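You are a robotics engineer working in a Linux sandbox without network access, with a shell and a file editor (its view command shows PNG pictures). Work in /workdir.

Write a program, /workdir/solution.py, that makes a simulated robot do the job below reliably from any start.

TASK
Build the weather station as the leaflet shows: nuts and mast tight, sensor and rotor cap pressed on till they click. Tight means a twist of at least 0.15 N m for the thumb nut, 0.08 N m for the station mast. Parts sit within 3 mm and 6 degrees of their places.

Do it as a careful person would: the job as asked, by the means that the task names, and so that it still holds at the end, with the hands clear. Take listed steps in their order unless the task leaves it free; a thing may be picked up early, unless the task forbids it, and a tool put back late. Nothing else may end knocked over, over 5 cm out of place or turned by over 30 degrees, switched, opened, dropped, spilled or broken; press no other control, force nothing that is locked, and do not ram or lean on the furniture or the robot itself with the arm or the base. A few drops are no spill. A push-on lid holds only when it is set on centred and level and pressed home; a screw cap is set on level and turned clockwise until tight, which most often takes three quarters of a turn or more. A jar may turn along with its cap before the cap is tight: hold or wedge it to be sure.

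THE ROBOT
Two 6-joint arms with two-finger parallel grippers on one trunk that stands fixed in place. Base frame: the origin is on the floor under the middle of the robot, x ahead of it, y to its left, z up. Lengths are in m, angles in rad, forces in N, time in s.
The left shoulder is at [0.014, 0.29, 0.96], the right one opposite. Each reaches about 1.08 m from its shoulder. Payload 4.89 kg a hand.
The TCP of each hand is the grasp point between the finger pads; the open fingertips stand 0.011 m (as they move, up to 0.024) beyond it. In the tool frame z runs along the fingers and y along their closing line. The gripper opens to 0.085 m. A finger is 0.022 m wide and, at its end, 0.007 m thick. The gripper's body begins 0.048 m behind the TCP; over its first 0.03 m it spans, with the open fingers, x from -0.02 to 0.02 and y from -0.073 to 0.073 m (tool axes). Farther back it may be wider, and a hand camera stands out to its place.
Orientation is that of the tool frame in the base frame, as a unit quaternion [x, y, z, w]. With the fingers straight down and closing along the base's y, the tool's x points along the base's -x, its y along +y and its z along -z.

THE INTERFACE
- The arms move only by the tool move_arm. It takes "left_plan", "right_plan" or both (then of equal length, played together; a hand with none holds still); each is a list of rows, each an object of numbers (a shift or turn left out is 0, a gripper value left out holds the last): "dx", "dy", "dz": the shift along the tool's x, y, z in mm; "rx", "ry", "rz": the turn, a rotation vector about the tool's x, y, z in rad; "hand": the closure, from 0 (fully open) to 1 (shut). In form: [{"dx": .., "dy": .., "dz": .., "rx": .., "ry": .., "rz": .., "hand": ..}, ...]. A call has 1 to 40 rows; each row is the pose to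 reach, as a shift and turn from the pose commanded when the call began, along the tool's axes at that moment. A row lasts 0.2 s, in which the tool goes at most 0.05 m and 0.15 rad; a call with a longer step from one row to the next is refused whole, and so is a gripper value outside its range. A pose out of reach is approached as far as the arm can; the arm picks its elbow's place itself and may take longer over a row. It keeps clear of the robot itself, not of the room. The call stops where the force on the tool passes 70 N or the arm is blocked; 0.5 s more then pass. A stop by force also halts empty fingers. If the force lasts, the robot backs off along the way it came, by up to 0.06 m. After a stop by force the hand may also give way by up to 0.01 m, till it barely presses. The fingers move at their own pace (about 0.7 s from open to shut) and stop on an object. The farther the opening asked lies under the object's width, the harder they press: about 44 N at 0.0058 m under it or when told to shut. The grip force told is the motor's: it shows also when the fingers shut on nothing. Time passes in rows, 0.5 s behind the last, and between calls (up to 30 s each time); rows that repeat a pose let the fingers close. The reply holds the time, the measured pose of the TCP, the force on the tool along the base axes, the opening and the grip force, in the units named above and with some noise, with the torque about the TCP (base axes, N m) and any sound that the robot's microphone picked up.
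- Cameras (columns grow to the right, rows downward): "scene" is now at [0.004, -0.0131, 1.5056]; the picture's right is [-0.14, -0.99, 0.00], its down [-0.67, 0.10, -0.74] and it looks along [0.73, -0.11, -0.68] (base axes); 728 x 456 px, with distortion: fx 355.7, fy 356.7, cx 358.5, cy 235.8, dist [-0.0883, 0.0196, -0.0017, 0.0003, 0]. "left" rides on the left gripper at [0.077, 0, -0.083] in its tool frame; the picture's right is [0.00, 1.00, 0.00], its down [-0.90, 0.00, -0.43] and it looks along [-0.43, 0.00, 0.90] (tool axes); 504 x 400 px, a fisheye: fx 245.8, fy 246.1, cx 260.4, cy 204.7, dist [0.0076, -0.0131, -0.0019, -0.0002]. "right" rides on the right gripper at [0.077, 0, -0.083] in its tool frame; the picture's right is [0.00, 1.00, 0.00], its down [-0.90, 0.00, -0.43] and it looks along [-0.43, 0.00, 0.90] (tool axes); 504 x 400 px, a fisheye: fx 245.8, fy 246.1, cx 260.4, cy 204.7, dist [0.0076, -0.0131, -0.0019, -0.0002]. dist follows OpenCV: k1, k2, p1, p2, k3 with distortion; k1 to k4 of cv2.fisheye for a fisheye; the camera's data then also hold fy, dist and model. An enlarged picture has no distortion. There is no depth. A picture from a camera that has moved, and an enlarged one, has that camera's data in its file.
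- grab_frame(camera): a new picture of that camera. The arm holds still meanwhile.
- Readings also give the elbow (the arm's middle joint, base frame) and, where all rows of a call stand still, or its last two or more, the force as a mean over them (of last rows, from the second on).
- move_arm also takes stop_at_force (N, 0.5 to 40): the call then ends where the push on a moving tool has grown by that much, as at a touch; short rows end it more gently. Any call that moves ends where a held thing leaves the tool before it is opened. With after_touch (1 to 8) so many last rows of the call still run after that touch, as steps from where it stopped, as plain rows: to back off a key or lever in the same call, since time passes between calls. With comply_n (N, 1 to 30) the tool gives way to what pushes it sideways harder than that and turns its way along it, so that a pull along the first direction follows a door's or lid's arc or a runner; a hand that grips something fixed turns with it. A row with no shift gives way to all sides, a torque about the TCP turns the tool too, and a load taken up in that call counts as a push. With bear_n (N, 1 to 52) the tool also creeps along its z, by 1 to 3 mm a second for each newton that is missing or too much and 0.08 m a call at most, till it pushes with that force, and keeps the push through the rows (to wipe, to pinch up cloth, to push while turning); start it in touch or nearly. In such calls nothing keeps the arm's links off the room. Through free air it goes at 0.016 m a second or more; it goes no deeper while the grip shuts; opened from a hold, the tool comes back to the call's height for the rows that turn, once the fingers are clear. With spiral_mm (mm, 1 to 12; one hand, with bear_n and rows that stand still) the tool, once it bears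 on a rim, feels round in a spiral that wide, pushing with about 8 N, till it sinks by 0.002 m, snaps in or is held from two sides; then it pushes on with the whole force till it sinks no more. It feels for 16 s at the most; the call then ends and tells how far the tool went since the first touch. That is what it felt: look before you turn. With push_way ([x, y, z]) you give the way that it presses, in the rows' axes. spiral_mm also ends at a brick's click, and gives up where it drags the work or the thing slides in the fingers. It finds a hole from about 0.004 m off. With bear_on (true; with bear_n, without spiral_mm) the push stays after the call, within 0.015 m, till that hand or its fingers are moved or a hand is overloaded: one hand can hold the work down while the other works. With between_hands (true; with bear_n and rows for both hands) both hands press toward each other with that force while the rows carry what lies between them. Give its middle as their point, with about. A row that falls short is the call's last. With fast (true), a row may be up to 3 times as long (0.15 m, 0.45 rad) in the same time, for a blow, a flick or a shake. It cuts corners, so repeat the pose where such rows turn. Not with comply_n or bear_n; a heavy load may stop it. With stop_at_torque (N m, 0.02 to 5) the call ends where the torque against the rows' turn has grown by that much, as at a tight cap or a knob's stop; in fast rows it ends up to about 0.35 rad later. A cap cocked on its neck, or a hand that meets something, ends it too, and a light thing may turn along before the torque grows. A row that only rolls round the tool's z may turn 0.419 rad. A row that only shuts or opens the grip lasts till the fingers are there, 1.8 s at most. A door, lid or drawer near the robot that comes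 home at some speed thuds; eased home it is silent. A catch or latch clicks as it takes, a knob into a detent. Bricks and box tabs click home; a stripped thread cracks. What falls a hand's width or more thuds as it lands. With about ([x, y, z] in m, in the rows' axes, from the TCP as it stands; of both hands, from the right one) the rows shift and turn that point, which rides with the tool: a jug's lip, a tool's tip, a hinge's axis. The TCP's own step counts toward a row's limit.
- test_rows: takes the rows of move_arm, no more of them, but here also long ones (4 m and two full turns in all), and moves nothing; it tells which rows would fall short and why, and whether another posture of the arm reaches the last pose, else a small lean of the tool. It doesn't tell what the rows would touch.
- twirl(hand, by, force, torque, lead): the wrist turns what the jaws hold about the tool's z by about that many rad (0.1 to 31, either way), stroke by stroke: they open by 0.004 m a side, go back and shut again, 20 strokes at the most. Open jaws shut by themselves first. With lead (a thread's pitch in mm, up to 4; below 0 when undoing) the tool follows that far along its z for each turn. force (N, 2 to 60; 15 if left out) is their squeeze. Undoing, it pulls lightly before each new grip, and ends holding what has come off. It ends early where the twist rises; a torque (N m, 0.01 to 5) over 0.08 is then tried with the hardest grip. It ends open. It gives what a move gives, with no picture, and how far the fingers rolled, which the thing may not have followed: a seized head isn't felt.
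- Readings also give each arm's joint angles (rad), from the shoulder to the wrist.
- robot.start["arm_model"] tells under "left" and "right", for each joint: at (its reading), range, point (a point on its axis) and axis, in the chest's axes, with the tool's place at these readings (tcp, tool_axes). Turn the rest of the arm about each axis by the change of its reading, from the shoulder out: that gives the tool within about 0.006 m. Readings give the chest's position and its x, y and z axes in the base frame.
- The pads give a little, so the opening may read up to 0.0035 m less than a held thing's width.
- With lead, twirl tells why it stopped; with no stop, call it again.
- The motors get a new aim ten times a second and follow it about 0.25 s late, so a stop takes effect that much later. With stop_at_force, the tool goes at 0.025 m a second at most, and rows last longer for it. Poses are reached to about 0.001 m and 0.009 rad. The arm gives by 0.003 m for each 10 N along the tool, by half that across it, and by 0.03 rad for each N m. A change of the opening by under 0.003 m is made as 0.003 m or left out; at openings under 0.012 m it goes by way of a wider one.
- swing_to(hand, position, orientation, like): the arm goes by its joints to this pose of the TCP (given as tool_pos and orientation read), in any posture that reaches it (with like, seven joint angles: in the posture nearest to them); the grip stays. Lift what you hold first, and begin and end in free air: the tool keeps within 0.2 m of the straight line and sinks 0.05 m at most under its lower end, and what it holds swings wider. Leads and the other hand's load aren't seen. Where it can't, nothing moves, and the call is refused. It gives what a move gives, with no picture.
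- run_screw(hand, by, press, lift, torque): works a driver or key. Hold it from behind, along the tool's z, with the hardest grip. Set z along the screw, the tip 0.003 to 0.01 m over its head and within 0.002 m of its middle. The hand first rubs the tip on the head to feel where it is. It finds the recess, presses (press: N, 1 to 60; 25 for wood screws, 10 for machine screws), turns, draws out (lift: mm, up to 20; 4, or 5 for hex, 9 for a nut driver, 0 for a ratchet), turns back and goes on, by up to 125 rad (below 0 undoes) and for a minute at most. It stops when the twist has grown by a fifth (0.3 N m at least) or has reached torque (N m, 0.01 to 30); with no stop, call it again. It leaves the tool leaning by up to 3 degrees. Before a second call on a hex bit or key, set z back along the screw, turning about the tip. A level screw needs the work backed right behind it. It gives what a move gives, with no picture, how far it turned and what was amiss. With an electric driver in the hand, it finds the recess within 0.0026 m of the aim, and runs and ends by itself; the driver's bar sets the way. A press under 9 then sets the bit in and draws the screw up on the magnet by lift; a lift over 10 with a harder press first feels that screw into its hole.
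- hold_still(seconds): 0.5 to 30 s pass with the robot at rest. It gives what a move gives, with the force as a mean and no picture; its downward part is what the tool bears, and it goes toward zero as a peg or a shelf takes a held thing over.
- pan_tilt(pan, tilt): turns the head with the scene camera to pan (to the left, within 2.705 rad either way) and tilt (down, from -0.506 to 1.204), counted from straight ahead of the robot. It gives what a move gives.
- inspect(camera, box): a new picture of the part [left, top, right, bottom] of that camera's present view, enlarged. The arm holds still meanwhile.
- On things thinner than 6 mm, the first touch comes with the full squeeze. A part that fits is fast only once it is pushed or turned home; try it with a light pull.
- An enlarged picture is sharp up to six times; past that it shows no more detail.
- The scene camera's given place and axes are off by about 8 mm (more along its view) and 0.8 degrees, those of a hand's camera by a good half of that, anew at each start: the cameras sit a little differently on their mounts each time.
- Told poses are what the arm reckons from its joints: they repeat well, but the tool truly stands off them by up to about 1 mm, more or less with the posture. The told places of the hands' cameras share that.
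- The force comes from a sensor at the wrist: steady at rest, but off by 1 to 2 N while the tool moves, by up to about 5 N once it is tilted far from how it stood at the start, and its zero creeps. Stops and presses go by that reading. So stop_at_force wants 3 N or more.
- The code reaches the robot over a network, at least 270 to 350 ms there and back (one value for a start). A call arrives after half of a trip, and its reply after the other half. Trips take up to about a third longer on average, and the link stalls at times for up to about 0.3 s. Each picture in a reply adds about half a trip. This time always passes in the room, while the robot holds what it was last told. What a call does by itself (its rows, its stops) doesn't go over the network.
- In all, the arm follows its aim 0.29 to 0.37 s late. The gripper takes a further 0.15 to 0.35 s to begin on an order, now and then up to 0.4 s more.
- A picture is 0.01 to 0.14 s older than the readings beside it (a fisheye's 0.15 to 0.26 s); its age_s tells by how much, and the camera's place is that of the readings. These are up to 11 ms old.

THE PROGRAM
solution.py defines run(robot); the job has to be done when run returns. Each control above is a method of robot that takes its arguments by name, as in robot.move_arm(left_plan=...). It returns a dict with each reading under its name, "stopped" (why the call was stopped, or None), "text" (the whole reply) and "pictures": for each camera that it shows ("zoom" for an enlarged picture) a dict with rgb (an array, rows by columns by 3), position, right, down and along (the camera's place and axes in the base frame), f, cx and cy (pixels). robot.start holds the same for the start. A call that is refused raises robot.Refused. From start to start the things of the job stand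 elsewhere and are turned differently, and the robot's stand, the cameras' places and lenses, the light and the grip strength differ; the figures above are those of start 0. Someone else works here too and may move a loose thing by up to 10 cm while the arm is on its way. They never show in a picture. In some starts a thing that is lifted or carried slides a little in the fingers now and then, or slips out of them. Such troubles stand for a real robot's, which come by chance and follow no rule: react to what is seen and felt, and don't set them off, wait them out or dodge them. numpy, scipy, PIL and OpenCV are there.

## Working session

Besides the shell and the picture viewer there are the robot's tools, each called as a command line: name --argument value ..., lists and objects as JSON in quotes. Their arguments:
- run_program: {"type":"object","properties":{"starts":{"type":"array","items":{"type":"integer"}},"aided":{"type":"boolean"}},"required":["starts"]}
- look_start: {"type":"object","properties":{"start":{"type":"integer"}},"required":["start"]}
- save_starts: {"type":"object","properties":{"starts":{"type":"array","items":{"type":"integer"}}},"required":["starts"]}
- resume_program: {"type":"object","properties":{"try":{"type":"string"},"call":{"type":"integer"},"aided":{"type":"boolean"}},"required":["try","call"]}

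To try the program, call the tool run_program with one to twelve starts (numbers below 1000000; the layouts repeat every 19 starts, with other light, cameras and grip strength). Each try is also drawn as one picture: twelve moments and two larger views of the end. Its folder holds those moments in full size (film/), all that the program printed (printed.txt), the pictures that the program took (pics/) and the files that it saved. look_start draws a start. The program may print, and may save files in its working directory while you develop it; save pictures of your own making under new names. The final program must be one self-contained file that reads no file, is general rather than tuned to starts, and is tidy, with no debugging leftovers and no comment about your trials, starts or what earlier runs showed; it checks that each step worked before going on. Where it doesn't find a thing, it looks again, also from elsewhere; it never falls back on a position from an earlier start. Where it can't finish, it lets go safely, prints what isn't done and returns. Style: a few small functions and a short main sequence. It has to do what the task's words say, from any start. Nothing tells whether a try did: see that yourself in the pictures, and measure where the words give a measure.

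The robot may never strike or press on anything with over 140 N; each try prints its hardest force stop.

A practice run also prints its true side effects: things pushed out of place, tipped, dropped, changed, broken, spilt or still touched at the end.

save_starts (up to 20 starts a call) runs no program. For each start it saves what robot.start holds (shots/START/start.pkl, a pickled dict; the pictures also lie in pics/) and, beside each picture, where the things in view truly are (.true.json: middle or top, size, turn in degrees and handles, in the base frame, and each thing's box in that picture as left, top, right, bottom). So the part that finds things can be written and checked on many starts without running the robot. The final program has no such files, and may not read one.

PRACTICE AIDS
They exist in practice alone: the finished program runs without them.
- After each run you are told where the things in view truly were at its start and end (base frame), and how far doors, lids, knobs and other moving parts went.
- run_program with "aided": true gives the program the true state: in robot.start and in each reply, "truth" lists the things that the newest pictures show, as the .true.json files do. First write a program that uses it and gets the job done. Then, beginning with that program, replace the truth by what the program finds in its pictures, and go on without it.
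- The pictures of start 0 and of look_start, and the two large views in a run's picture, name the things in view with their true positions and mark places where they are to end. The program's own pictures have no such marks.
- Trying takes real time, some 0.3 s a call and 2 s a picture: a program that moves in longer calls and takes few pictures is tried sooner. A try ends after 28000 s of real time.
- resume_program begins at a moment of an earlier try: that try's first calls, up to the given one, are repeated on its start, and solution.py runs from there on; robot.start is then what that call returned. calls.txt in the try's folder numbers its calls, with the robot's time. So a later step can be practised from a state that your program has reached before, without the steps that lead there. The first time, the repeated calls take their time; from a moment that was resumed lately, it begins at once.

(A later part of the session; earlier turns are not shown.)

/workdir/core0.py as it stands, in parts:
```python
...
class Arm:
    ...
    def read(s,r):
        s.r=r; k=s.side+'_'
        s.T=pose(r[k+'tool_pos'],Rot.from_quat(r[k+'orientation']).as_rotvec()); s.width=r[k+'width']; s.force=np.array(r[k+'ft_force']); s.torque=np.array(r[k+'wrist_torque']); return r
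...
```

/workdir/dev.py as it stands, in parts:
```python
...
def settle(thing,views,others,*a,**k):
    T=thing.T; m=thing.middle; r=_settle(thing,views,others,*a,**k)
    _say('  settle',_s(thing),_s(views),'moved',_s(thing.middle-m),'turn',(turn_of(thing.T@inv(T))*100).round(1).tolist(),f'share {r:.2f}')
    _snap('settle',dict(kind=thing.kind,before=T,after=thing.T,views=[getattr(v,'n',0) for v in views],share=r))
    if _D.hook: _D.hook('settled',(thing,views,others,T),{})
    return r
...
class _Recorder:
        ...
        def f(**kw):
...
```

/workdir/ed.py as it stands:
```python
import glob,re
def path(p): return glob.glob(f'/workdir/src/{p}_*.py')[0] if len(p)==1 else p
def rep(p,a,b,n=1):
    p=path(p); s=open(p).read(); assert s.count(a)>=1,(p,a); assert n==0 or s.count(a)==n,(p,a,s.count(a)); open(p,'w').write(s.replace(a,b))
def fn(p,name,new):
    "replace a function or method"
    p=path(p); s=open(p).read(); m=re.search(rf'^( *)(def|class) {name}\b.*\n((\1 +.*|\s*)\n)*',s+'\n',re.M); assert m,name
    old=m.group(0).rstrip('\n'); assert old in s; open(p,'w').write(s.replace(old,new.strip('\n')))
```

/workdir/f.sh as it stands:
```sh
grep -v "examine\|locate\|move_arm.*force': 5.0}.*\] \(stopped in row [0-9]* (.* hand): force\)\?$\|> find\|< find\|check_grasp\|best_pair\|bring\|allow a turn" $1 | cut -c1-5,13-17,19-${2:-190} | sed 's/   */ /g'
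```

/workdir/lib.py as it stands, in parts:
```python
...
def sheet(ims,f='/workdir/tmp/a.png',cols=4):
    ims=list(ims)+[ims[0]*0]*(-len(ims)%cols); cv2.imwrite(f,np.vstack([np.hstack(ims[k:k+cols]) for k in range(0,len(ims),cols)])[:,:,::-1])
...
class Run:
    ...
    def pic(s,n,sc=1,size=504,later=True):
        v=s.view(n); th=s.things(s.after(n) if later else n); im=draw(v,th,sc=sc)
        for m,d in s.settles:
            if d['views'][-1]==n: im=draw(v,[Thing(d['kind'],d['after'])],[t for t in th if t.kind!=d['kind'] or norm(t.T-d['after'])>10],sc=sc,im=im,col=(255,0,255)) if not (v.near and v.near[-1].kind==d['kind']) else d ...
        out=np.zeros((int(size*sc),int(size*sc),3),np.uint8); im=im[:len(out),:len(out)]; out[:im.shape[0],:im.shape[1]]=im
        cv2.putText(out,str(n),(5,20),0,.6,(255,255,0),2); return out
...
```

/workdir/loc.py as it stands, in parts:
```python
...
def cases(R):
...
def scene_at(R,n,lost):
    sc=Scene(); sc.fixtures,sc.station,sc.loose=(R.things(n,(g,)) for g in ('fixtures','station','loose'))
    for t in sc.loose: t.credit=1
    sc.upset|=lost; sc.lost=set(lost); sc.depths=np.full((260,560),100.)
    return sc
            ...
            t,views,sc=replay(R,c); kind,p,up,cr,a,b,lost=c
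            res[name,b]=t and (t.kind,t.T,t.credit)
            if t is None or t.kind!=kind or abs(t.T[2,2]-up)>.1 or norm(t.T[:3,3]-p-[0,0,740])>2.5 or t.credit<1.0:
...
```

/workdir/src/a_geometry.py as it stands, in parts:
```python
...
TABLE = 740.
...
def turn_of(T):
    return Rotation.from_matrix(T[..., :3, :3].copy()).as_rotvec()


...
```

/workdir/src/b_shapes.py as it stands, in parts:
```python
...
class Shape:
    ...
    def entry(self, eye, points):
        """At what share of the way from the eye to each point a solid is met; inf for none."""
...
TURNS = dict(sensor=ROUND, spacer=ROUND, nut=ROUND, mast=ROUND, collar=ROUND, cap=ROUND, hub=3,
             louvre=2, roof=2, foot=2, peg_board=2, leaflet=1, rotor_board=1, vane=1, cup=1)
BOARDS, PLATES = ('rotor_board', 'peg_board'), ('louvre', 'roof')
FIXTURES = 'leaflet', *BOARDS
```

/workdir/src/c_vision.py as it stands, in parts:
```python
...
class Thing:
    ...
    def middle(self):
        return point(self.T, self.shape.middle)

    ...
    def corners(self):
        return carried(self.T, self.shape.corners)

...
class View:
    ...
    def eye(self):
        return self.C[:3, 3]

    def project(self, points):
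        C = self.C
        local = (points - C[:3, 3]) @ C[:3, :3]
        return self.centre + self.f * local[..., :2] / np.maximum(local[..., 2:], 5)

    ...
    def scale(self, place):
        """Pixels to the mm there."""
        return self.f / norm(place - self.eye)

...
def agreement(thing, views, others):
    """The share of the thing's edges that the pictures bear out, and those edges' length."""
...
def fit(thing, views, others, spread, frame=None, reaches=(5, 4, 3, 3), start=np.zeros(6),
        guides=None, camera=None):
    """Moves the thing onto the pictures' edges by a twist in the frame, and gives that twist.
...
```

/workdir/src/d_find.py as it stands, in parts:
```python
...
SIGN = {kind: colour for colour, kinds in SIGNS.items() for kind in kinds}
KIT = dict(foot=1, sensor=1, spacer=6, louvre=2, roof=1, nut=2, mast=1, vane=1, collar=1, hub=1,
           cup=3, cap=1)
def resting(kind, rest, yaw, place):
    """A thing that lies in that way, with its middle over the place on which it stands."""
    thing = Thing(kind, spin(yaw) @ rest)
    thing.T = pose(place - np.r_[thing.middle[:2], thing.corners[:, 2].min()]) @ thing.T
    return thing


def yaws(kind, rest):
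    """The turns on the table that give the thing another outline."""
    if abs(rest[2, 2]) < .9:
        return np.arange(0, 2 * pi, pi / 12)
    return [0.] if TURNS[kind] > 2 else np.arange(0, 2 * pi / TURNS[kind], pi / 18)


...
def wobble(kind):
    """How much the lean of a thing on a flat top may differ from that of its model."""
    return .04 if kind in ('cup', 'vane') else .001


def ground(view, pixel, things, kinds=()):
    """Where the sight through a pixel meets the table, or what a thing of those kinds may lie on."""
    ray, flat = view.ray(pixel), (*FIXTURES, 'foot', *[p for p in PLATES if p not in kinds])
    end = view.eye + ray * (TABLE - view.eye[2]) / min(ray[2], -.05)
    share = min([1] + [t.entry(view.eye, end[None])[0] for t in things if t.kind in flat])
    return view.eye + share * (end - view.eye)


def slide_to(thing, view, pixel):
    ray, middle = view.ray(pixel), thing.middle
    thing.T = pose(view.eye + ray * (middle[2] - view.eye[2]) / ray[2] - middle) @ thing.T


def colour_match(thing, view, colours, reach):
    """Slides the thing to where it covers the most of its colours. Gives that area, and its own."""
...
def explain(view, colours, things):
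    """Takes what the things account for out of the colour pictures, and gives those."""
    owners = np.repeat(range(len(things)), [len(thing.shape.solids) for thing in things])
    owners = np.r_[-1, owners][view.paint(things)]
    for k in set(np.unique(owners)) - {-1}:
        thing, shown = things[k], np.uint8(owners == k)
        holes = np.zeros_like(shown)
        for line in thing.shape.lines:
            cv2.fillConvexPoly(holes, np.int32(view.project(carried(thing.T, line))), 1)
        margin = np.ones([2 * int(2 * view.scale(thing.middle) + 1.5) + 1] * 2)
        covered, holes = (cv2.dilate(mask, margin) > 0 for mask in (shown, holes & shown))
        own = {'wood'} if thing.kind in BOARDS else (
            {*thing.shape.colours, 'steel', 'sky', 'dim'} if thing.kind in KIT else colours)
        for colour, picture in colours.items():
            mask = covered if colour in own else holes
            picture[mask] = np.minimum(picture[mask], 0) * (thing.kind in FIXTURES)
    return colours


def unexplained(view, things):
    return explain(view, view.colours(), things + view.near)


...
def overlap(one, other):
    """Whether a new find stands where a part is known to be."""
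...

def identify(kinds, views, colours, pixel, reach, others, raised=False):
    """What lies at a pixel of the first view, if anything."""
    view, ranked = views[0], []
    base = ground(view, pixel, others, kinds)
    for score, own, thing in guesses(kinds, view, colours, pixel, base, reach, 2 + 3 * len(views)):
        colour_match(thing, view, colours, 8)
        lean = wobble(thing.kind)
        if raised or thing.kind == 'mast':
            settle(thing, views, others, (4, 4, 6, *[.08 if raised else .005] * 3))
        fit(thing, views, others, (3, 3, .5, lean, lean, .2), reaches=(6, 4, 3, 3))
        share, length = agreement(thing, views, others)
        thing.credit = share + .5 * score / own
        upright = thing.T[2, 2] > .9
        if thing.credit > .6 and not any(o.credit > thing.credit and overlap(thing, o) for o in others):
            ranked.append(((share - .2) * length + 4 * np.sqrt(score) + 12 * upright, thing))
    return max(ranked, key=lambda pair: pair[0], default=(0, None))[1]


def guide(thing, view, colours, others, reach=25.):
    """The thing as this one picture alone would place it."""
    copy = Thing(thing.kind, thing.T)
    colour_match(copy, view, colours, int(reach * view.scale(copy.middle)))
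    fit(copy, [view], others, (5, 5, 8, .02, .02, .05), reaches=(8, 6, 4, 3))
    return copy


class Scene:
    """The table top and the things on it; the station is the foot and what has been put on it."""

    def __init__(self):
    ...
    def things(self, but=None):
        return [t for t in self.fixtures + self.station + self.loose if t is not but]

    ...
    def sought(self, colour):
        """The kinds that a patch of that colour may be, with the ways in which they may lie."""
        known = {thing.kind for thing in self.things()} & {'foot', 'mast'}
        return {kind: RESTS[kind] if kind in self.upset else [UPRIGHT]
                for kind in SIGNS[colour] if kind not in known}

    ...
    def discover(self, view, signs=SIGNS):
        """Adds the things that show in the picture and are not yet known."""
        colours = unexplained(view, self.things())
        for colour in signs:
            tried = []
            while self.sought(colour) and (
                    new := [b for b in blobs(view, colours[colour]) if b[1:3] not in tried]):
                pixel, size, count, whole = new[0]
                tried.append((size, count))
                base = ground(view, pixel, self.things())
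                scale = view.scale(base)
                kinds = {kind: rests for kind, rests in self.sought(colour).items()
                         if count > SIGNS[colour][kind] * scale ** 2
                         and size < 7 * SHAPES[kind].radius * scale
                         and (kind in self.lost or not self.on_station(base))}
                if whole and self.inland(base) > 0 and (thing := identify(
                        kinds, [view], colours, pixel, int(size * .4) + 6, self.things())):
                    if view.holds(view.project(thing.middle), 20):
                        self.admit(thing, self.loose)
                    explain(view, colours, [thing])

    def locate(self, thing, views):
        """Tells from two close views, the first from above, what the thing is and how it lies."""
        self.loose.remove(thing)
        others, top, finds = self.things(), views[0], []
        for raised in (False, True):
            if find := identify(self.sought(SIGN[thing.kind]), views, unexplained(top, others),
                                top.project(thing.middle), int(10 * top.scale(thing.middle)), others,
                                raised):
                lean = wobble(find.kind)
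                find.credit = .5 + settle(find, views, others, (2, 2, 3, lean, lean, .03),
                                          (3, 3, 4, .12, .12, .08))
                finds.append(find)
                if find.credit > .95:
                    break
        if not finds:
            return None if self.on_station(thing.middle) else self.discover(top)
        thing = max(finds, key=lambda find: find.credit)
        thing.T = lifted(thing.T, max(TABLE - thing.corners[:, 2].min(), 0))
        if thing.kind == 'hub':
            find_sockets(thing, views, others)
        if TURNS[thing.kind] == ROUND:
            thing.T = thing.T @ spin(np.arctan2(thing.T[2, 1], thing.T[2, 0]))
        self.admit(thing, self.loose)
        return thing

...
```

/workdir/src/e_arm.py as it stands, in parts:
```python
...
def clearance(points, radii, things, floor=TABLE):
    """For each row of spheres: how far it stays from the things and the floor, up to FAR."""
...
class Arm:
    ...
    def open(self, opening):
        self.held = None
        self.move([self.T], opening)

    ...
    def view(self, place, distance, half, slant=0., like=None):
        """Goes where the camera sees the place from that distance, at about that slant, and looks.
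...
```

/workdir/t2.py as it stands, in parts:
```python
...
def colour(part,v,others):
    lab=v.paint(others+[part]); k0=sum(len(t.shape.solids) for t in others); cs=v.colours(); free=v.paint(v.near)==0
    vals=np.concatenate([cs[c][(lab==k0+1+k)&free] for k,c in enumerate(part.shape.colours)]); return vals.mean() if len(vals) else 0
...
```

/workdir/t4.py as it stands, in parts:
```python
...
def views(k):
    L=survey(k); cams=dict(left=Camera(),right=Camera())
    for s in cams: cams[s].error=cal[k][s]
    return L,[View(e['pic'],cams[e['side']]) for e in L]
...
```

View /workdir/tmp/a.png

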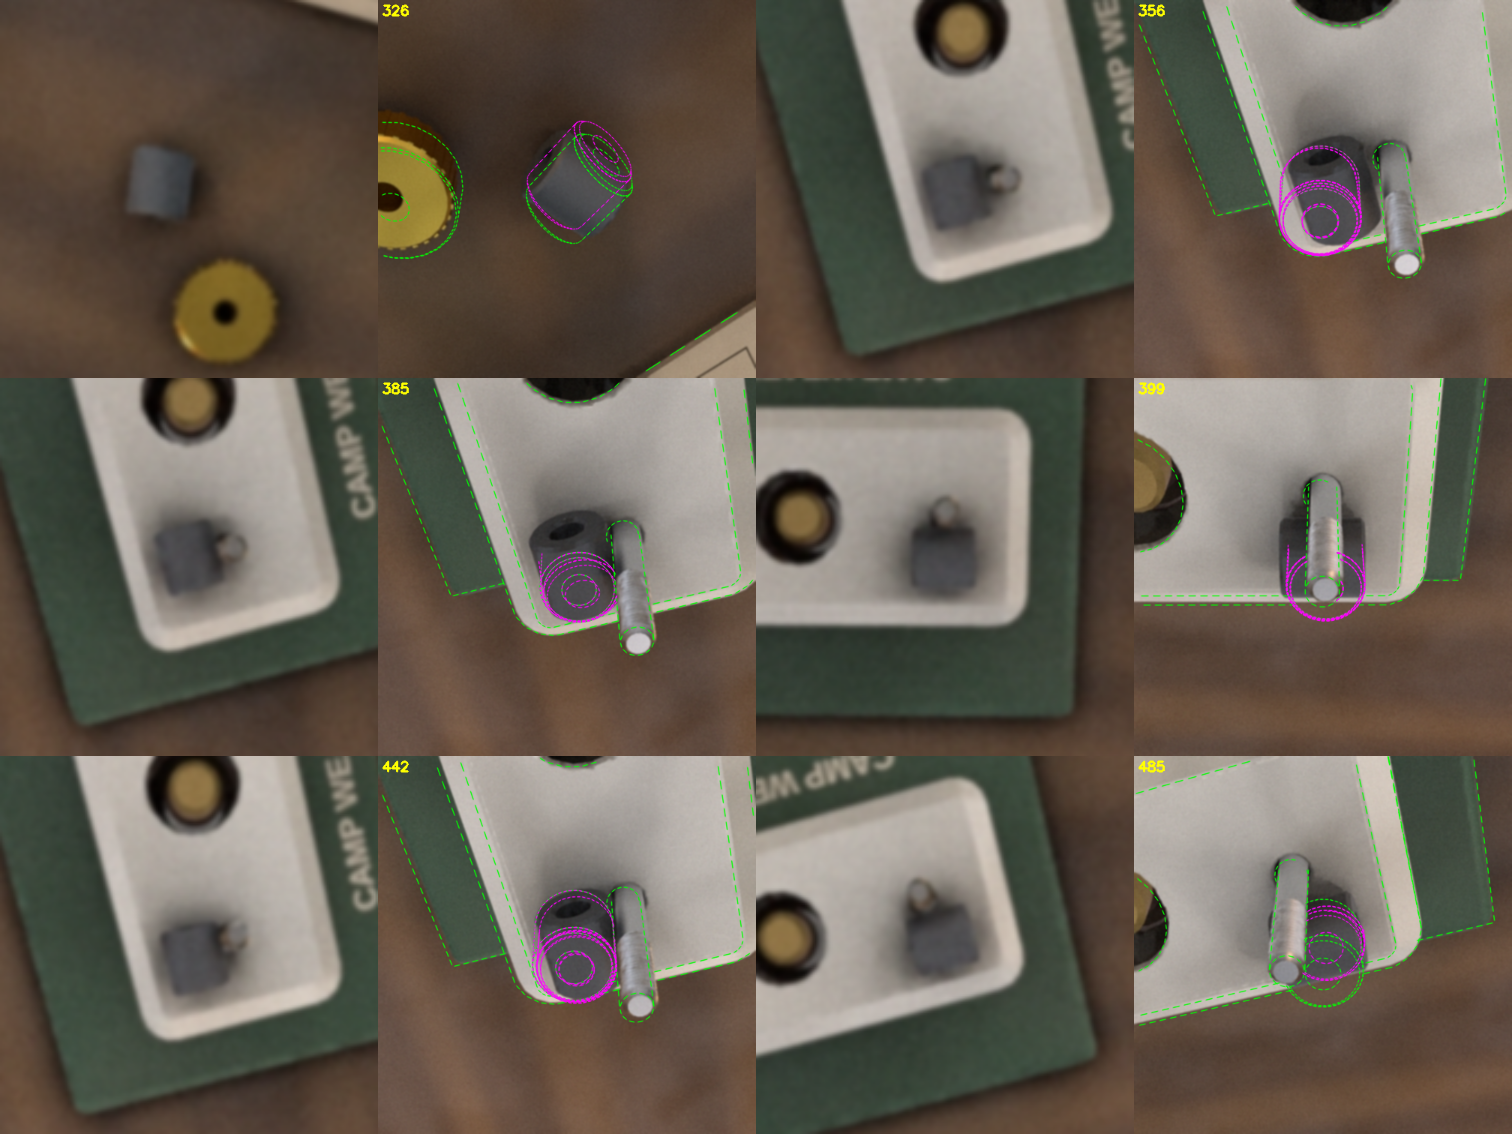

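```bash
cd /workdir && python3 - <<'E'
from ed import *
fn('d','guesses','''
def guesses(kinds, view, colours, pixel, base, reach, apart=1.5):
    """The likeliest ways, that many rad apart, for such things to lie at a pixel, by colour."""
    tried, ranked = [], []
    for kind, rests in kinds.items():
        for thing in [resting(kind, rest, yaw, base) for rest in rests for yaw in yaws(kind, rest)]:
            slide_to(thing, view, pixel)
            tried.append((*colour_match(thing, view, colours, reach), thing))
    tried.sort(key=lambda guess: -guess[0])
    for score, own, thing in tried:
        if score > .7 * tried[0][0] > 0 and all(norm(turn_of(inv(other.T) @ thing.T)) > apart
                                                for *_, other in ranked if other.kind == thing.kind):
            ranked.append((score, own, thing))
    return ranked
''')
E
cat > tmp/h.py <<'E'
import sys; sys.argv=['x']; __name__='x'
exec(open('/workdir/loc.py').read())
def table(R,b,top=7):
    c=[c for c in cases(R) if c[5]==b][0]
    kind,p,up,cr,a,b,lost=c; sc=scene_at(R,b,lost); views=[R.view(a),R.view(b)]
    t=min(sc.loose,key=lambda t:norm(views[1].project(t.middle)-views[1].size/2)); sc.loose.remove(t)
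    others=sc.things(); view=views[0]; colours=unexplained(view,others); pixel=view.project(t.middle); kinds=sc.sought(SIGN[t.kind])
    base=ground(view,pixel,others,kinds); print('case',b,t.kind,t.middle.round(1),'base',base.round(1))
    rows=[]
    for score,own,th in guesses(kinds,view,colours,pixel,base,int(10*view.scale(t.middle)),.45):
        colour_match(th,view,colours,8); lean=wobble(th.kind)
        fit(th,views,others,(3,3,.5,lean,lean,.2),reaches=(6,4,3,3)); share,length=agreement(th,views,others)
        z=th.corners[:,2].min()
        s2=settle(th,views,others,(2,2,3,lean,lean,.03),(3,3,4,.12,.12,.08))
        rows.append(((share-.2)*length+4*np.sqrt(score),th.kind,round(th.T[2,2],2),round(np.arctan2(th.T[1,2],th.T[0,2]),2),f'share {share:.2f} len {length:.0f} col {score:.0f}/{own:.0f} z {z-base[2]:.1f} | settled {s2:.2f} z {th.corners[:,2].min()-base[2]:.1f}'))
    for r in sorted(rows,reverse=True)[:top]: print(f'  {r[0]:.0f}',*r[1:])
    print('  ',len(rows),'in all; upright:',[(round(r[0]),r[4]) for r in rows if r[2]>.9])
R=Run(115)
for b in 431,598: table(R,b,3)
R=Run(123)
for b in 326,356,385,399,442,485: table(R,b,3)
E
OMP_NUM_THREADS=1 python3 tmp/h.py
```

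```text
case 431 nut [837.8 323.4 746.9] base [837.8 323.5 740. ]
  160 nut -1.0 1.0 share 0.57 len 188 col 511/582 z -0.2 | settled 0.64 z -1.1
  146 nut 1.0 2.1 share 0.46 len 209 col 512/599 z -0.7 | settled 0.70 z -4.9
   2 in all; upright: [(146, 'share 0.46 len 209 col 512/599 z -0.7 | settled 0.70 z -4.9')]
case 598 nut [845.8 330.1 746.1] base [845.6 330.2 740. ]
  170 nut -1.0 0.39 share 0.62 len 189 col 520/580 z 0.0 | settled 0.64 z 0.1
  165 nut 1.0 2.7 share 0.55 len 208 col 520/596 z -0.7 | settled 0.64 z -4.2
   2 in all; upright: [(165, 'share 0.55 len 208 col 520/596 z -0.7 | settled 0.64 z -4.2')]
case 326 spacer [962.1  11.8 747.4] base [962.9  12.  740. ]
  98 spacer 0.0 0.11 share 0.45 len 145 col 239/297 z -0.7 | settled 0.63 z -0.8
  91 spacer -0.0 1.66 share 0.42 len 133 col 239/287 z 0.9 | settled 0.45 z -4.8
  89 spacer 0.0 -1.5 share 0.40 len 133 col 238/287 z 0.1 | settled 0.45 z -5.5
   13 in all; upright: [(68, 'share 0.24 len 195 col 227/235 z 0.4 | settled 0.29 z -4.2')]
case 356 spacer [699.1 -21.8 836. ] base [699.1 -21.8 828. ]
  67 spacer 1.0 0.17 share 0.25 len 182 col 205/214 z -0.8 | settled 0.44 z 3.8
   1 in all; upright: [(67, 'share 0.25 len 182 col 205/214 z -0.8 | settled 0.44 z 3.8')]
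case 385 spacer [697.2 -21.2 836. ] base [697.2 -21.3 828. ]
  70 spacer 1.0 -1.46 share 0.28 len 183 col 189/219 z -0.3 | settled 0.35 z -5.1
   1 in all; upright: [(70, 'share 0.28 len 183 col 189/219 z -0.3 | settled 0.35 z -5.1')]
case 399 spacer [699.  -21.6 836.1] base [699.  -21.6 828. ]
  70 spacer 1.0 0.7 share 0.28 len 162 col 202/216 z -0.7 | settled 0.36 z -2.8
   1 in all; upright: [(70, 'share 0.28 len 162 col 202/216 z -0.7 | settled 0.36 z -2.8')]
case 442 spacer [697.9 -18.3 836. ] base [697.9 -18.3 828. ]
  82 spacer 1.0 -1.98 share 0.35 len 179 col 195/218 z -0.7 | settled 0.38 z 3.9
   1 in all; upright: [(82, 'share 0.35 len 179 col 195/218 z -0.7 | settled 0.38 z 3.9')]
case 485 spacer [699.2 -19.1 836.1] base [699.2 -19.  828. ]
  68 spacer 1.0 1.86 share 0.27 len 154 col 209/216 z 0.8 | settled 0.37 z -9.6
   1 in all; upright: [(68, 'share 0.27 len 154 col 209/216 z 0.8 | settled 0.37 z -9.6')]
```

```bash
cd /workdir && python3 - <<'E'
from ed import *
rep('d','''        own = {'wood'} if thing.kind in BOARDS else (
            {*thing.shape.colours, 'steel', 'sky', 'dim'} if thing.kind in KIT else colours)
''','''        own = {*thing.shape.colours, 'steel', 'sky'} if thing.kind in KIT else (
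            {'wood'} if thing.kind in BOARDS else set(colours))
''')
rep('d',"mask = covered if colour in own else holes","mask = covered if colour.replace('dim', 'grey') in own else holes")
fn('d','ground','''
def supports(things, kinds):
    """Those of the things that one of these kinds may lie on."""
    return [t for t in things if t.kind in (*FIXTURES, 'foot', *PLATES) and t.kind not in kinds]


def ground(view, pixel, things):
    """Where the sight through a pixel meets the table or one of the things."""
    ray = view.ray(pixel)
    end = view.eye + ray * (TABLE - view.eye[2]) / min(ray[2], -.05)
    share = min([1] + [thing.entry(view.eye, end[None])[0] for thing in things])
    return view.eye + share * (end - view.eye)
''')
rep('d',"base = ground(view, pixel, self.things())","base = ground(view, pixel, supports(self.things(), ()))")
fn('d','identify','''
def identify(kinds, views, colours, pixel, reach, others, raised=False):
    """What lies at a pixel of the first view, if anything. With two views it is told closely."""
    view, close, under, finds = views[0], len(views) > 1, supports(others, kinds), []

    def merit(thing, score, own):
        share, length = agreement(thing, views, others)
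        thing.credit = share + .5 * score / own
        gap = clearance(thing.corners[None], 0, under)[0] if close else 0
        share -= np.interp(gap, (-12, -1.5, 1.5, 12), (.6, 0, 0, .1))
        return (share - .2) * length + 4 * np.sqrt(score) + 12 * (thing.T[2, 2] > .9)
    ways = guesses(kinds, view, colours, pixel, ground(view, pixel, under), reach, 1.5 - close)
    for score, own, thing in ways[:None if close else 6]:
        colour_match(thing, view, colours, 8)
        lean = wobble(thing.kind)
        if raised or thing.kind == 'mast':
            settle(thing, views, others, (4, 4, 6, *[.08 if raised else .005] * 3))
        fit(thing, views, others, (3, 3, .5, lean, lean, .2), reaches=(6, 4, 3, 3))
        finds.append([merit(thing, score, own), thing, score, own])
    finds = sorted(finds, key=lambda find: -find[0])[:4]
    for find in finds if close else ():
        lean = wobble(find[1].kind)
        settle(find[1], views, others, (2, 2, 3, lean, lean, .03), (3, 3, 4, .12, .12, .08))
        find[0] = merit(*find[1:])
    global DBG; DBG=finds
    for _, thing, *_ in sorted(finds, key=lambda find: -find[0]):
        if thing.credit > .6 and not any(o.credit > thing.credit and overlap(thing, o) for o in others):
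            return thing
''')
rep('d','''                lean = wobble(find.kind)
                find.credit = .5 + settle(find, views, others, (2, 2, 3, lean, lean, .03),
                                          (3, 3, 4, .12, .12, .08))
                finds.append(find)
                if find.credit > .95:
''','''                find.credit = .5 + agreement(find, views, others)[0]
                finds.append(find)
                if find.credit > 1:
''')
s=open('loc.py').read()
s=s.replace("            res[name,b]=","            F=sorted(DBG,key=lambda f:-f[0]); riv=[f for f in F[1:] if f[1].kind!=F[0][1].kind or norm(f[1].T[:3,2]-F[0][1].T[:3,2])>.5 and not(f[1].kind in('spacer','collar') and norm(f[1].T[:3,2]+F[0][1].T[:3,2])<.5) or TURNS[f[1].kind]<2 and norm(f[1].T[:3,0]-F[0][1].T[:3,0])>.5]\n            if riv and riv[0][0]>.85*F[0][0]: print('   close',name,b,[(round(f[0]),f[1].kind,round(float(f[1].T[2,2]),1),round(float(f[1].corners[:,2].min()-740),1)) for f in (F[0],riv[0])])\n            res[name,b]=")
open('loc.py','w').write(s)
E
export OMP_NUM_THREADS=1; (python3 loc.py a 115 117 118 120 122 > tmp/l1.txt 2>&1 & python3 loc.py b 123 126 128 130 131 > tmp/l2.txt 2>&1; wait); cat tmp/l1.txt tmp/l2.txt | cut -c1-150
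```

```text
   close 115 431 [(174, 'nut', -1.0, 0.0), (166, 'nut', 1.0, -4.9)]
   close 115 447 [(183, 'nut', -1.0, 0.0), (179, 'nut', 1.0, -4.2)]
   close 115 463 [(182, 'nut', -1.0, 0.0), (177, 'nut', 1.0, -3.8)]
   close 115 479 [(182, 'nut', -1.0, 0.5), (182, 'nut', 1.0, -3.6)]
   close 115 503 [(172, 'nut', -1.0, 0.2), (168, 'nut', 1.0, -4.2)]
   close 115 526 [(175, 'nut', -1.0, 0.0), (164, 'nut', 1.0, -4.6)]
   close 115 542 [(183, 'nut', -1.0, 0.0), (177, 'nut', 1.0, -3.9)]
   close 115 558 [(185, 'nut', -1.0, 0.0), (172, 'nut', 1.0, -4.2)]
   close 115 574 [(183, 'nut', -1.0, 0.0), (171, 'nut', 1.0, -4.5)]
   close 115 598 [(174, 'nut', -1.0, 0.1), (163, 'nut', 1.0, -4.2)]
115 598 nut [844.8 329.9   0. ] 1.0 1.14 -> ('nut', [844.7, 330.0, 13.9], -1.0, 1.14)
115 28 cases 18 s
117 27 cases 20 s
118 26 cases 16 s
120 26 cases 17 s
122 27 cases 26 s
123 326 spacer [963.1   3.9   7.4] -0.0 0.95 -> ('spacer', [953.5, 10.6, 7.4], 0.0, 1.13)
123 356 spacer [699.9 -22.8  91.8] 1.0 0.94 -> ('spacer', [697.4, -29.3, 94.8], -0.0, 1.2)
123 385 spacer [696.1 -18.9  83. ] 1.0 0.85 -> ('spacer', [695.6, -29.8, 95.0], -0.0, 1.19)
123 399 spacer [698.8 -21.4  84.4] 1.0 0.87 -> ('spacer', [696.0, -30.0, 94.7], 0.0, 1.19)
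123 413 spacer [696.1 -21.2  88.7] 1.0 0.83 -> ('spacer', [696.0, -30.0, 94.8], 0.0, 1.2)
   close 123 442 [(118, 'spacer', 0.0, 87.1), (100, 'spacer', 1.0, 92.0)]
123 442 spacer [696.2 -21.5  92. ] 1.0 0.88 -> ('spacer', [695.6, -10.5, 94.6], 0.0, 1.15)
123 471 spacer [700.4 -19.1  87.3] 1.0 0.84 -> ('spacer', [696.7, -26.7, 94.4], -0.0, 1.17)
123 485 spacer [699.2 -18.5  78.5] 1.0 0.87 -> ('spacer', [697.1, -27.2, 95.3], -0.0, 1.2)
123 23 cases 25 s
126 27 cases 18 s
128 511 collar [ 708.4 -371.4    8.9] -0.0 1.17 -> ('collar', [724.1, -362.9, 8.9], -0.0, 1.21)
128 30 cases 21 s
130 216 spacer [942.4   6.3   7.8] -0.0 1.28 -> ('spacer', [936.6, 21.2, 7.7], 0.0, 1.3)
130 29 cases 25 s
131 178 spacer [838.9  76.4   7.8] 0.0 1.22 -> ('spacer', [842.5, 61.0, 8.2], -0.0, 1.21)
131 27 cases 24 s
```

```bash
cd /workdir && grep -n "not on its seat\|does not go on" runs/023_start1{15,28}/log.txt | cut -c1-120; n=$(grep "not on its seat" runs/023_start128/log.txt | awk '{print $1}' | head -1); ./f.sh runs/023_start128/log.txt 230 | awk -v n=$n '$1>=n-16 && $1<=n+14' | head -32; echo; n=$(grep "does not go on" runs/023_start115/log.txt | awk '{print $1}' | head -1); ./f.sh runs/023_start115/log.txt 230 | awk -v n=$n '$1>=n-42 && $1<=n+1' | head -45
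```

```text
runs/023_start115/log.txt:93: 106  339.9  20.8 ! mount Mishap('the sensor does not go on')
runs/023_start115/log.txt:741: 613 1653.2  90.0 ! mount Mishap('the nut is not on its seat')
runs/023_start128/log.txt:752: 663 2023.1  89.3 ! mount Mishap('the cap is not on its seat')
 650 87.8 settle cap(661.6,-465.4,1.2 up1.00 c1.16) (v648 v650) moved [-0.1, -0.2, 0.4] turn [-0.0, 0.0, -0.7] share 0.72
 650 88.3 > take right:11 12 cap(661.6,-465.4,1.2 up1.00 c1.22) (v648 v650)
 652 88.6 settle cap(661.7,-465.1,0.8 up1.00 c1.22) (v648 v650 v652) moved [0.1, 0.3, -0.4] turn [-0.0, -0.0, -0.1] share 0.71
 654 88.6 = touch right [661.7,-465.1,27.1 lean0.00] -> 0.22
 658 89.0 settle cap(714.4,29.2,241.9 up1.00) (v658) moved [0.1, -0.2, -0.1] turn [0.0, 0.1, 0.0] share 0.32
 658 89.1 settle hub(714.0,29.2,195.2 up1.00) (v658) moved [0.2, -0.4, 0.2] turn [-0.0, -0.0, -0.0] share 0.88
 658 89.1 > lower right cap#20 [713.9,29.3,247.3 lean0.01]
 660 89.1 = touch right [714.1,29.2,245.8 lean0.01] -> 3.63
 660 89.1 < lower -> True
 661 89.1 [move_arm right {}] z=249.4 w=28.7 F=[-0.7, 0.4, 0.3] heard: thud
 663 89.2 settle cap(713.7,27.4,221.1 up1.00) (v663) moved [-0.2, -1.8, -1.4] turn [-0.0, 0.0, 0.3] share 0.22
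 663 89.3 = is_seated cap#20 (v663) -> None
 663 89.3! mount Mishap('the cap is not on its seat')
 666 89.3> survey_round [714.0, 28.7, 971.2]
 668 89.8> mount cap#20
 668 89.8 > look_over cap#20
 670 90.1 settle hub(714.2,29.6,195.1 up1.00) (v670) moved [0.0, 0.0, 0.1] turn [-0.0, 0.0, 0.0] share 0.87
 672 90.3 settle cap(714.1,29.7,223.2 up1.00) (v670 v672) moved [0.0, 0.1, 0.7] turn [-0.0, -0.0, 0.1] share 0.12
 672 90.4 = is_seated cap#20 (v670 v672) -> None

 65 16.5 settle foot(690.7,-129.4,-0.2 up1.00 c1.01) (v63 v65) moved [-0.4, 0.1, 0.0] turn [0.0, -0.0, 1.8] share 0.78
 65 16.6 = plan_site foot(690.7,-129.4,0.0 up1.00 c1.28) -> ([685.0,-120.0,0.0 lean3.14] ())
 65 16.7> mount sensor#1
 65 16.7 > look_over sensor#1
 67 16.9 settle foot(690.6,-129.3,-0.4 up1.00 c1.28) (v67) moved [-0.1, 0.1, -0.4] turn [-0.0, -0.0, -0.0] share 0.87
 67 16.9 < look_over -> False
 72 17.9 settle sensor(791.0,195.5,17.5 up0.00 c0.69) (v70 v72) moved [-0.6, -0.1, 1.6] turn [0.0, -0.0, 3.4] share 0.54
 72 19.0 > take left:116 154 sensor(791.0,195.5,17.5 up0.00 c1.04) (v70 v72)
 74 19.4 settle sensor(791.0,195.3,17.4 up0.00 c1.04) (v70 v72 v74) moved [-0.1, -0.1, -0.1] turn [0.0, -0.0, 0.7] share 0.53
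 76 19.4 = touch left [805.2,223.0,33.6 lean1.05] -> 0.21
 81 19.8 settle sensor(691.4,-128.5,70.4 up1.00) (v81) moved [0.1, 0.8, -1.0] turn [-0.0, -0.4, 0.3] share 0.57
 81 19.9 settle foot(691.3,-129.2,-0.3 up1.00 c1.28) (v81) moved [0.7, 0.2, -0.3] turn [-0.0, 0.0, 0.4] share 0.83
 81 19.9 > lower left sensor#1 [675.0,-127.7,82.1 lean0.52]
 83 19.9 = touch left [675.4,-127.9,80.4 lean0.53] -> 21.18
 84 19.9 [move_arm left {'bear_n': 9, 'spiral_mm': 3.5}] z=99.1 w=16.0 F=[3.5, 0.8, 7.5] the left tool went since the first touch: [0.0, -0.0003, -0.0024]
 85 19.9 = touch left [675.9,-128.2,80.4 lean0.52] -> 18.59
 86 19.9 [move_arm left {'bear_n': 9, 'spiral_mm': 3.5}] z=97.0 w=16.0 F=[-1.0, -4.7, 7.4] the left tool went since the first touch: [0.0001, 0.0002, -0.0025]
 87 19.9 = touch left [674.6,-128.8,80.4 lean0.52] -> 16.31
 87 19.9 < lower -> False
 90 20.3 settle sensor(690.7,-129.5,67.1 up1.00) (v90) moved [-0.6, 0.7, -3.3] turn [0.1, 1.4, 0.2] share 0.52
 90 20.4 settle foot(691.4,-129.1,-0.3 up1.00 c1.28) (v90) moved [0.2, 0.0, -0.4] turn [-0.0, 0.0, -0.0] share 0.91
 90 20.4 > lower left sensor#1 [675.5,-128.3,85.3 lean0.54]
 92 20.4 = touch left [675.4,-127.6,83.6 lean0.54] -> 12.55
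 93 20.4 [move_arm left {'bear_n': 9, 'spiral_mm': 3.5}] z=93.1 w=15.6 F=[-0.2, -7.0, 8.6] the left tool went since the first touch: [-0.0006, 0.0014, -0.0033]
 94 20.4 = touch left [674.5,-126.0,83.6 lean0.55] -> 9.28
 95 20.4 [move_arm left {'bear_n': 9, 'spiral_mm': 3.5}] z=90.7 w=15.6 F=[3.7, 0.2, 7.3] the left tool went since the first touch: [0.0005, -0.0003, -0.0022]
 96 20.4 = touch left [675.0,-125.4,83.6 lean0.55] -> 7.46
 96 20.4 < lower -> False
 99 20.6 settle sensor(693.4,-129.6,72.7 up1.00) (v99) moved [3.7, -0.8, 2.9] turn [0.8, 7.5, -1.0] share 0.60
 99 20.7 settle foot(691.3,-129.2,-0.3 up1.00 c1.28) (v99) moved [-0.1, -0.0, -0.3] turn [-0.0, 0.0, 0.0] share 0.90
 99 20.7 > lower left sensor#1 [670.6,-127.6,80.9 lean0.61]
 101 20.7 = touch left [670.8,-127.4,79.2 lean0.61] -> 10.33
 102 20.7 [move_arm left {'bear_n': 9, 'spiral_mm': 3.5}] z=89.1 w=15.6 F=[-2.7, -3.9, 8.5] the left tool went since the first touch: [0.001, 0.0021, -0.0003]
 103 20.7 = touch left [671.6,-125.3,79.2 lean0.62] -> 10.06
 104 20.7 [move_arm left {'bear_n': 9, 'spiral_mm': 3.5}] z=88.7 w=15.6 F=[-2.9, -1.8, 9.1] the left tool went since the first touch: [0.0009, 0.0017, -0.0004]
 105 20.7 = touch left [673.0,-122.8,79.2 lean0.62] -> 9.59
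 105 20.7 < lower -> False
 106 20.8! mount Mishap('the sensor does not go on')
 106 20.8> put_aside left
 106 20.8 > set_down left [770.0,315.0,1.0 lean3.14]
```

```bash
cd /workdir && cat > tmp/v.py <<'E'
exec(open('/workdir/lib.py').read())
R=Run(128); ims=[R.pic(n) for n in (652,658,663)]+[R.pic([n for n in sorted(R.looks) if n>672][1])]
R=Run(115); ims+=[R.pic(n) for n in (74,81,90,99)]
sheet(ims,cols=4)
E
python3 tmp/v.py;  ./f.sh runs/023_start128/log.txt 200 | awk '$1>672' | head -24; grep -n "cap(" runs/023_start1*/log.txt | grep -A1 "up1.00) (v" | grep "settle cap.*up1.00) " | cut -c14-22,45-190 | head -30
```

```text
 683 91.5 discover +cap(1011.0,-97.2,16.4 up-1.00 c1.00)
 687 92.2 settle cap(1013.7,-96.3,0.8 up1.00 c1.18) (v685 v687) moved [-0.1, -0.0, 0.3] turn [-0.0, -0.0, -0.0] share 0.72
 687 92.5 > relay cap(1013.7,-96.3,0.8 up1.00 c1.22) (v685 v687) (right) (left:26 right:26)
 687 93.5 = plan_relay cap(1013.7,-96.3,0.8 up1.00 c1.22) (left:0 right:0) (right) (left:26 right:26) -> None
 687 94.6 = plan_relay cap(1013.7,-96.3,0.8 up1.00 c1.22) (left:0 right:0) (right) (left:26 right:26) -> None
 687 94.8 = plan_rake right cap(1013.7,-96.3,0.8 up1.00 c1.22) -> ([1035.7,-88.8,28.6 lean0.70] 12.00 [-158.8, -53.9, -0.0])
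 689 94.8 = touch right [1035.7,-88.8,28.6 lean0.70] -> 0.21
 690 94.8 [move_arm right {'stop_at_force': 8}] z=29.0 w=11.9 F=[-0.9, 2.3, 1.7] 
 691 94.8 [move_arm right {'stop_at_force': 8}] z=28.0 w=11.9 F=[-1.4, 2.2, 0.7] 
 691 94.8 = touch right [876.9,-142.7,28.6 lean0.70] -> 1.05
 696 95.8 settle cap(866.0,-147.1,1.0 up1.00 c1.14) (v694 v696) moved [-0.0, 0.2, 0.4] turn [0.0, 0.0, 0.2] share 0.73
 696 96.4 > take right:8 12 cap(866.0,-147.1,1.0 up1.00 c1.23) (v694 v696)
 698 96.6 settle cap(866.1,-147.3,0.6 up1.00 c1.23) (v694 v696 v698) moved [0.1, -0.2, -0.4] turn [-0.0, -0.0, 0.1] share 0.74
 700 96.6 = touch right [866.1,-147.3,26.8 lean0.00] -> 0.35
 704 97.0 settle cap(713.1,29.1,241.0 up1.00) (v704) moved [-0.2, -0.1, 0.6] turn [0.0, -0.2, 0.1] share 0.79
 704 97.1 settle hub(714.1,29.6,195.1 up1.00) (v704) moved [-0.0, -0.1, 0.1] turn [0.0, -0.0, 0.1] share 0.85
 704 97.1 > lower right cap#20 [714.3,29.8,246.5 lean0.00]
 706 97.2 = touch right [714.1,29.9,245.0 lean0.01] -> 2.41
 706 97.2 < lower -> True
 709 97.3 settle cap(713.5,29.1,222.8 up1.00) (v709) moved [-0.5, -0.5, 0.3] turn [-0.0, 0.0, -0.3] share 0.88
 709 97.4 = is_seated cap#20 (v709) -> True
 709 97.4> press_home cap(713.5,29.1,222.5 up1.00)
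 711 97.4 = touch right [713.5,29.1,258.2 lean0.00] -> 3.71
 712 97.4 [move_arm right {'bear_n': 15}] z=261.6 w=0.0 F=[-2.9, -0.2, 16.6] 
t117/log.7.2       settle cap(684.6,-118.6,239.9 up1.00) (v653) moved [-0.1, 0.5, -0.5] turn [0.1, -0.0, -0.2] share 0.87
t117/log.7.4     settle cap(684.2,-119.3,222.7 up1.00) (v658) moved [-0.4, 0.3, 1.0] turn [0.0, 0.0, -0.3] share 0.87
t118/log.4.3       settle cap(729.4,-72.6,240.5 up1.00) (v624) moved [0.4, 0.7, -0.1] turn [0.0, -0.1, -0.1] share 0.76
t118/log.4.5     settle cap(729.4,-73.7,222.1 up1.00) (v629) moved [-0.4, 0.2, -0.0] turn [0.0, -0.0, 0.3] share 0.79
t120/log.0.3       settle cap(759.9,-33.0,242.6 up1.00) (v638) moved [0.4, -0.2, -0.6] turn [0.0, -0.2, -0.0] share 0.77
t120/log.0.6     settle cap(759.7,-31.3,222.4 up1.00) (v643) moved [-0.6, -0.0, 0.2] turn [-0.0, 0.0, 0.2] share 0.81
t122/log.2.2       settle cap(761.7,-27.7,239.8 up1.00) (v645) moved [0.3, -0.5, -0.5] turn [0.0, -0.1, 0.0] share 0.81
t122/log.2.4     settle cap(760.9,-29.7,222.1 up1.00) (v650) moved [-0.9, 0.2, -0.3] turn [-0.0, 0.0, -0.1] share 0.79
t126/log.2.6       settle cap(685.1,-136.5,240.0 up1.00) (v638) moved [0.7, -0.2, -0.4] turn [0.1, -0.4, -0.1] share 0.75
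t126/log.2.8     settle cap(685.0,-135.9,221.7 up1.00) (v645) moved [-0.8, -0.4, -0.4] turn [-0.0, -0.0, 0.2] share 0.76
t128/log.9.0       settle cap(714.4,29.2,241.9 up1.00) (v658) moved [0.1, -0.2, -0.1] turn [0.0, 0.1, 0.0] share 0.32
t128/log.9.2     settle cap(713.7,27.4,221.1 up1.00) (v663) moved [-0.2, -1.8, -1.4] turn [-0.0, 0.0, 0.3] share 0.22
t128/log.0.3       settle cap(714.1,29.7,223.2 up1.00) (v670 v672) moved [0.0, 0.1, 0.7] turn [-0.0, -0.0, 0.1] share 0.12
t128/log.7.0       settle cap(713.1,29.1,241.0 up1.00) (v704) moved [-0.2, -0.1, 0.6] turn [0.0, -0.2, 0.1] share 0.79
t128/log.7.3     settle cap(713.5,29.1,222.8 up1.00) (v709) moved [-0.5, -0.5, 0.3] turn [-0.0, 0.0, -0.3] share 0.88
t130/log.7.1       settle cap(746.8,-93.0,240.3 up1.00) (v688) moved [0.6, 0.3, -1.8] turn [-0.1, 0.2, 0.0] share 0.79
t130/log.7.3     settle cap(745.2,-91.5,221.9 up1.00) (v693) moved [-0.6, 0.1, -0.1] turn [0.0, 0.0, -0.5] share 0.77
t131/log.1.8       settle cap(686.1,-120.0,241.6 up1.00) (v649) moved [0.3, 0.3, -0.5] turn [-0.1, 0.0, -0.0] share 0.86
t131/log.2.1     settle cap(685.2,-119.4,222.3 up1.00) (v656) moved [-0.9, -0.3, 0.4] turn [0.0, 0.0, -0.1] share 0.85
```

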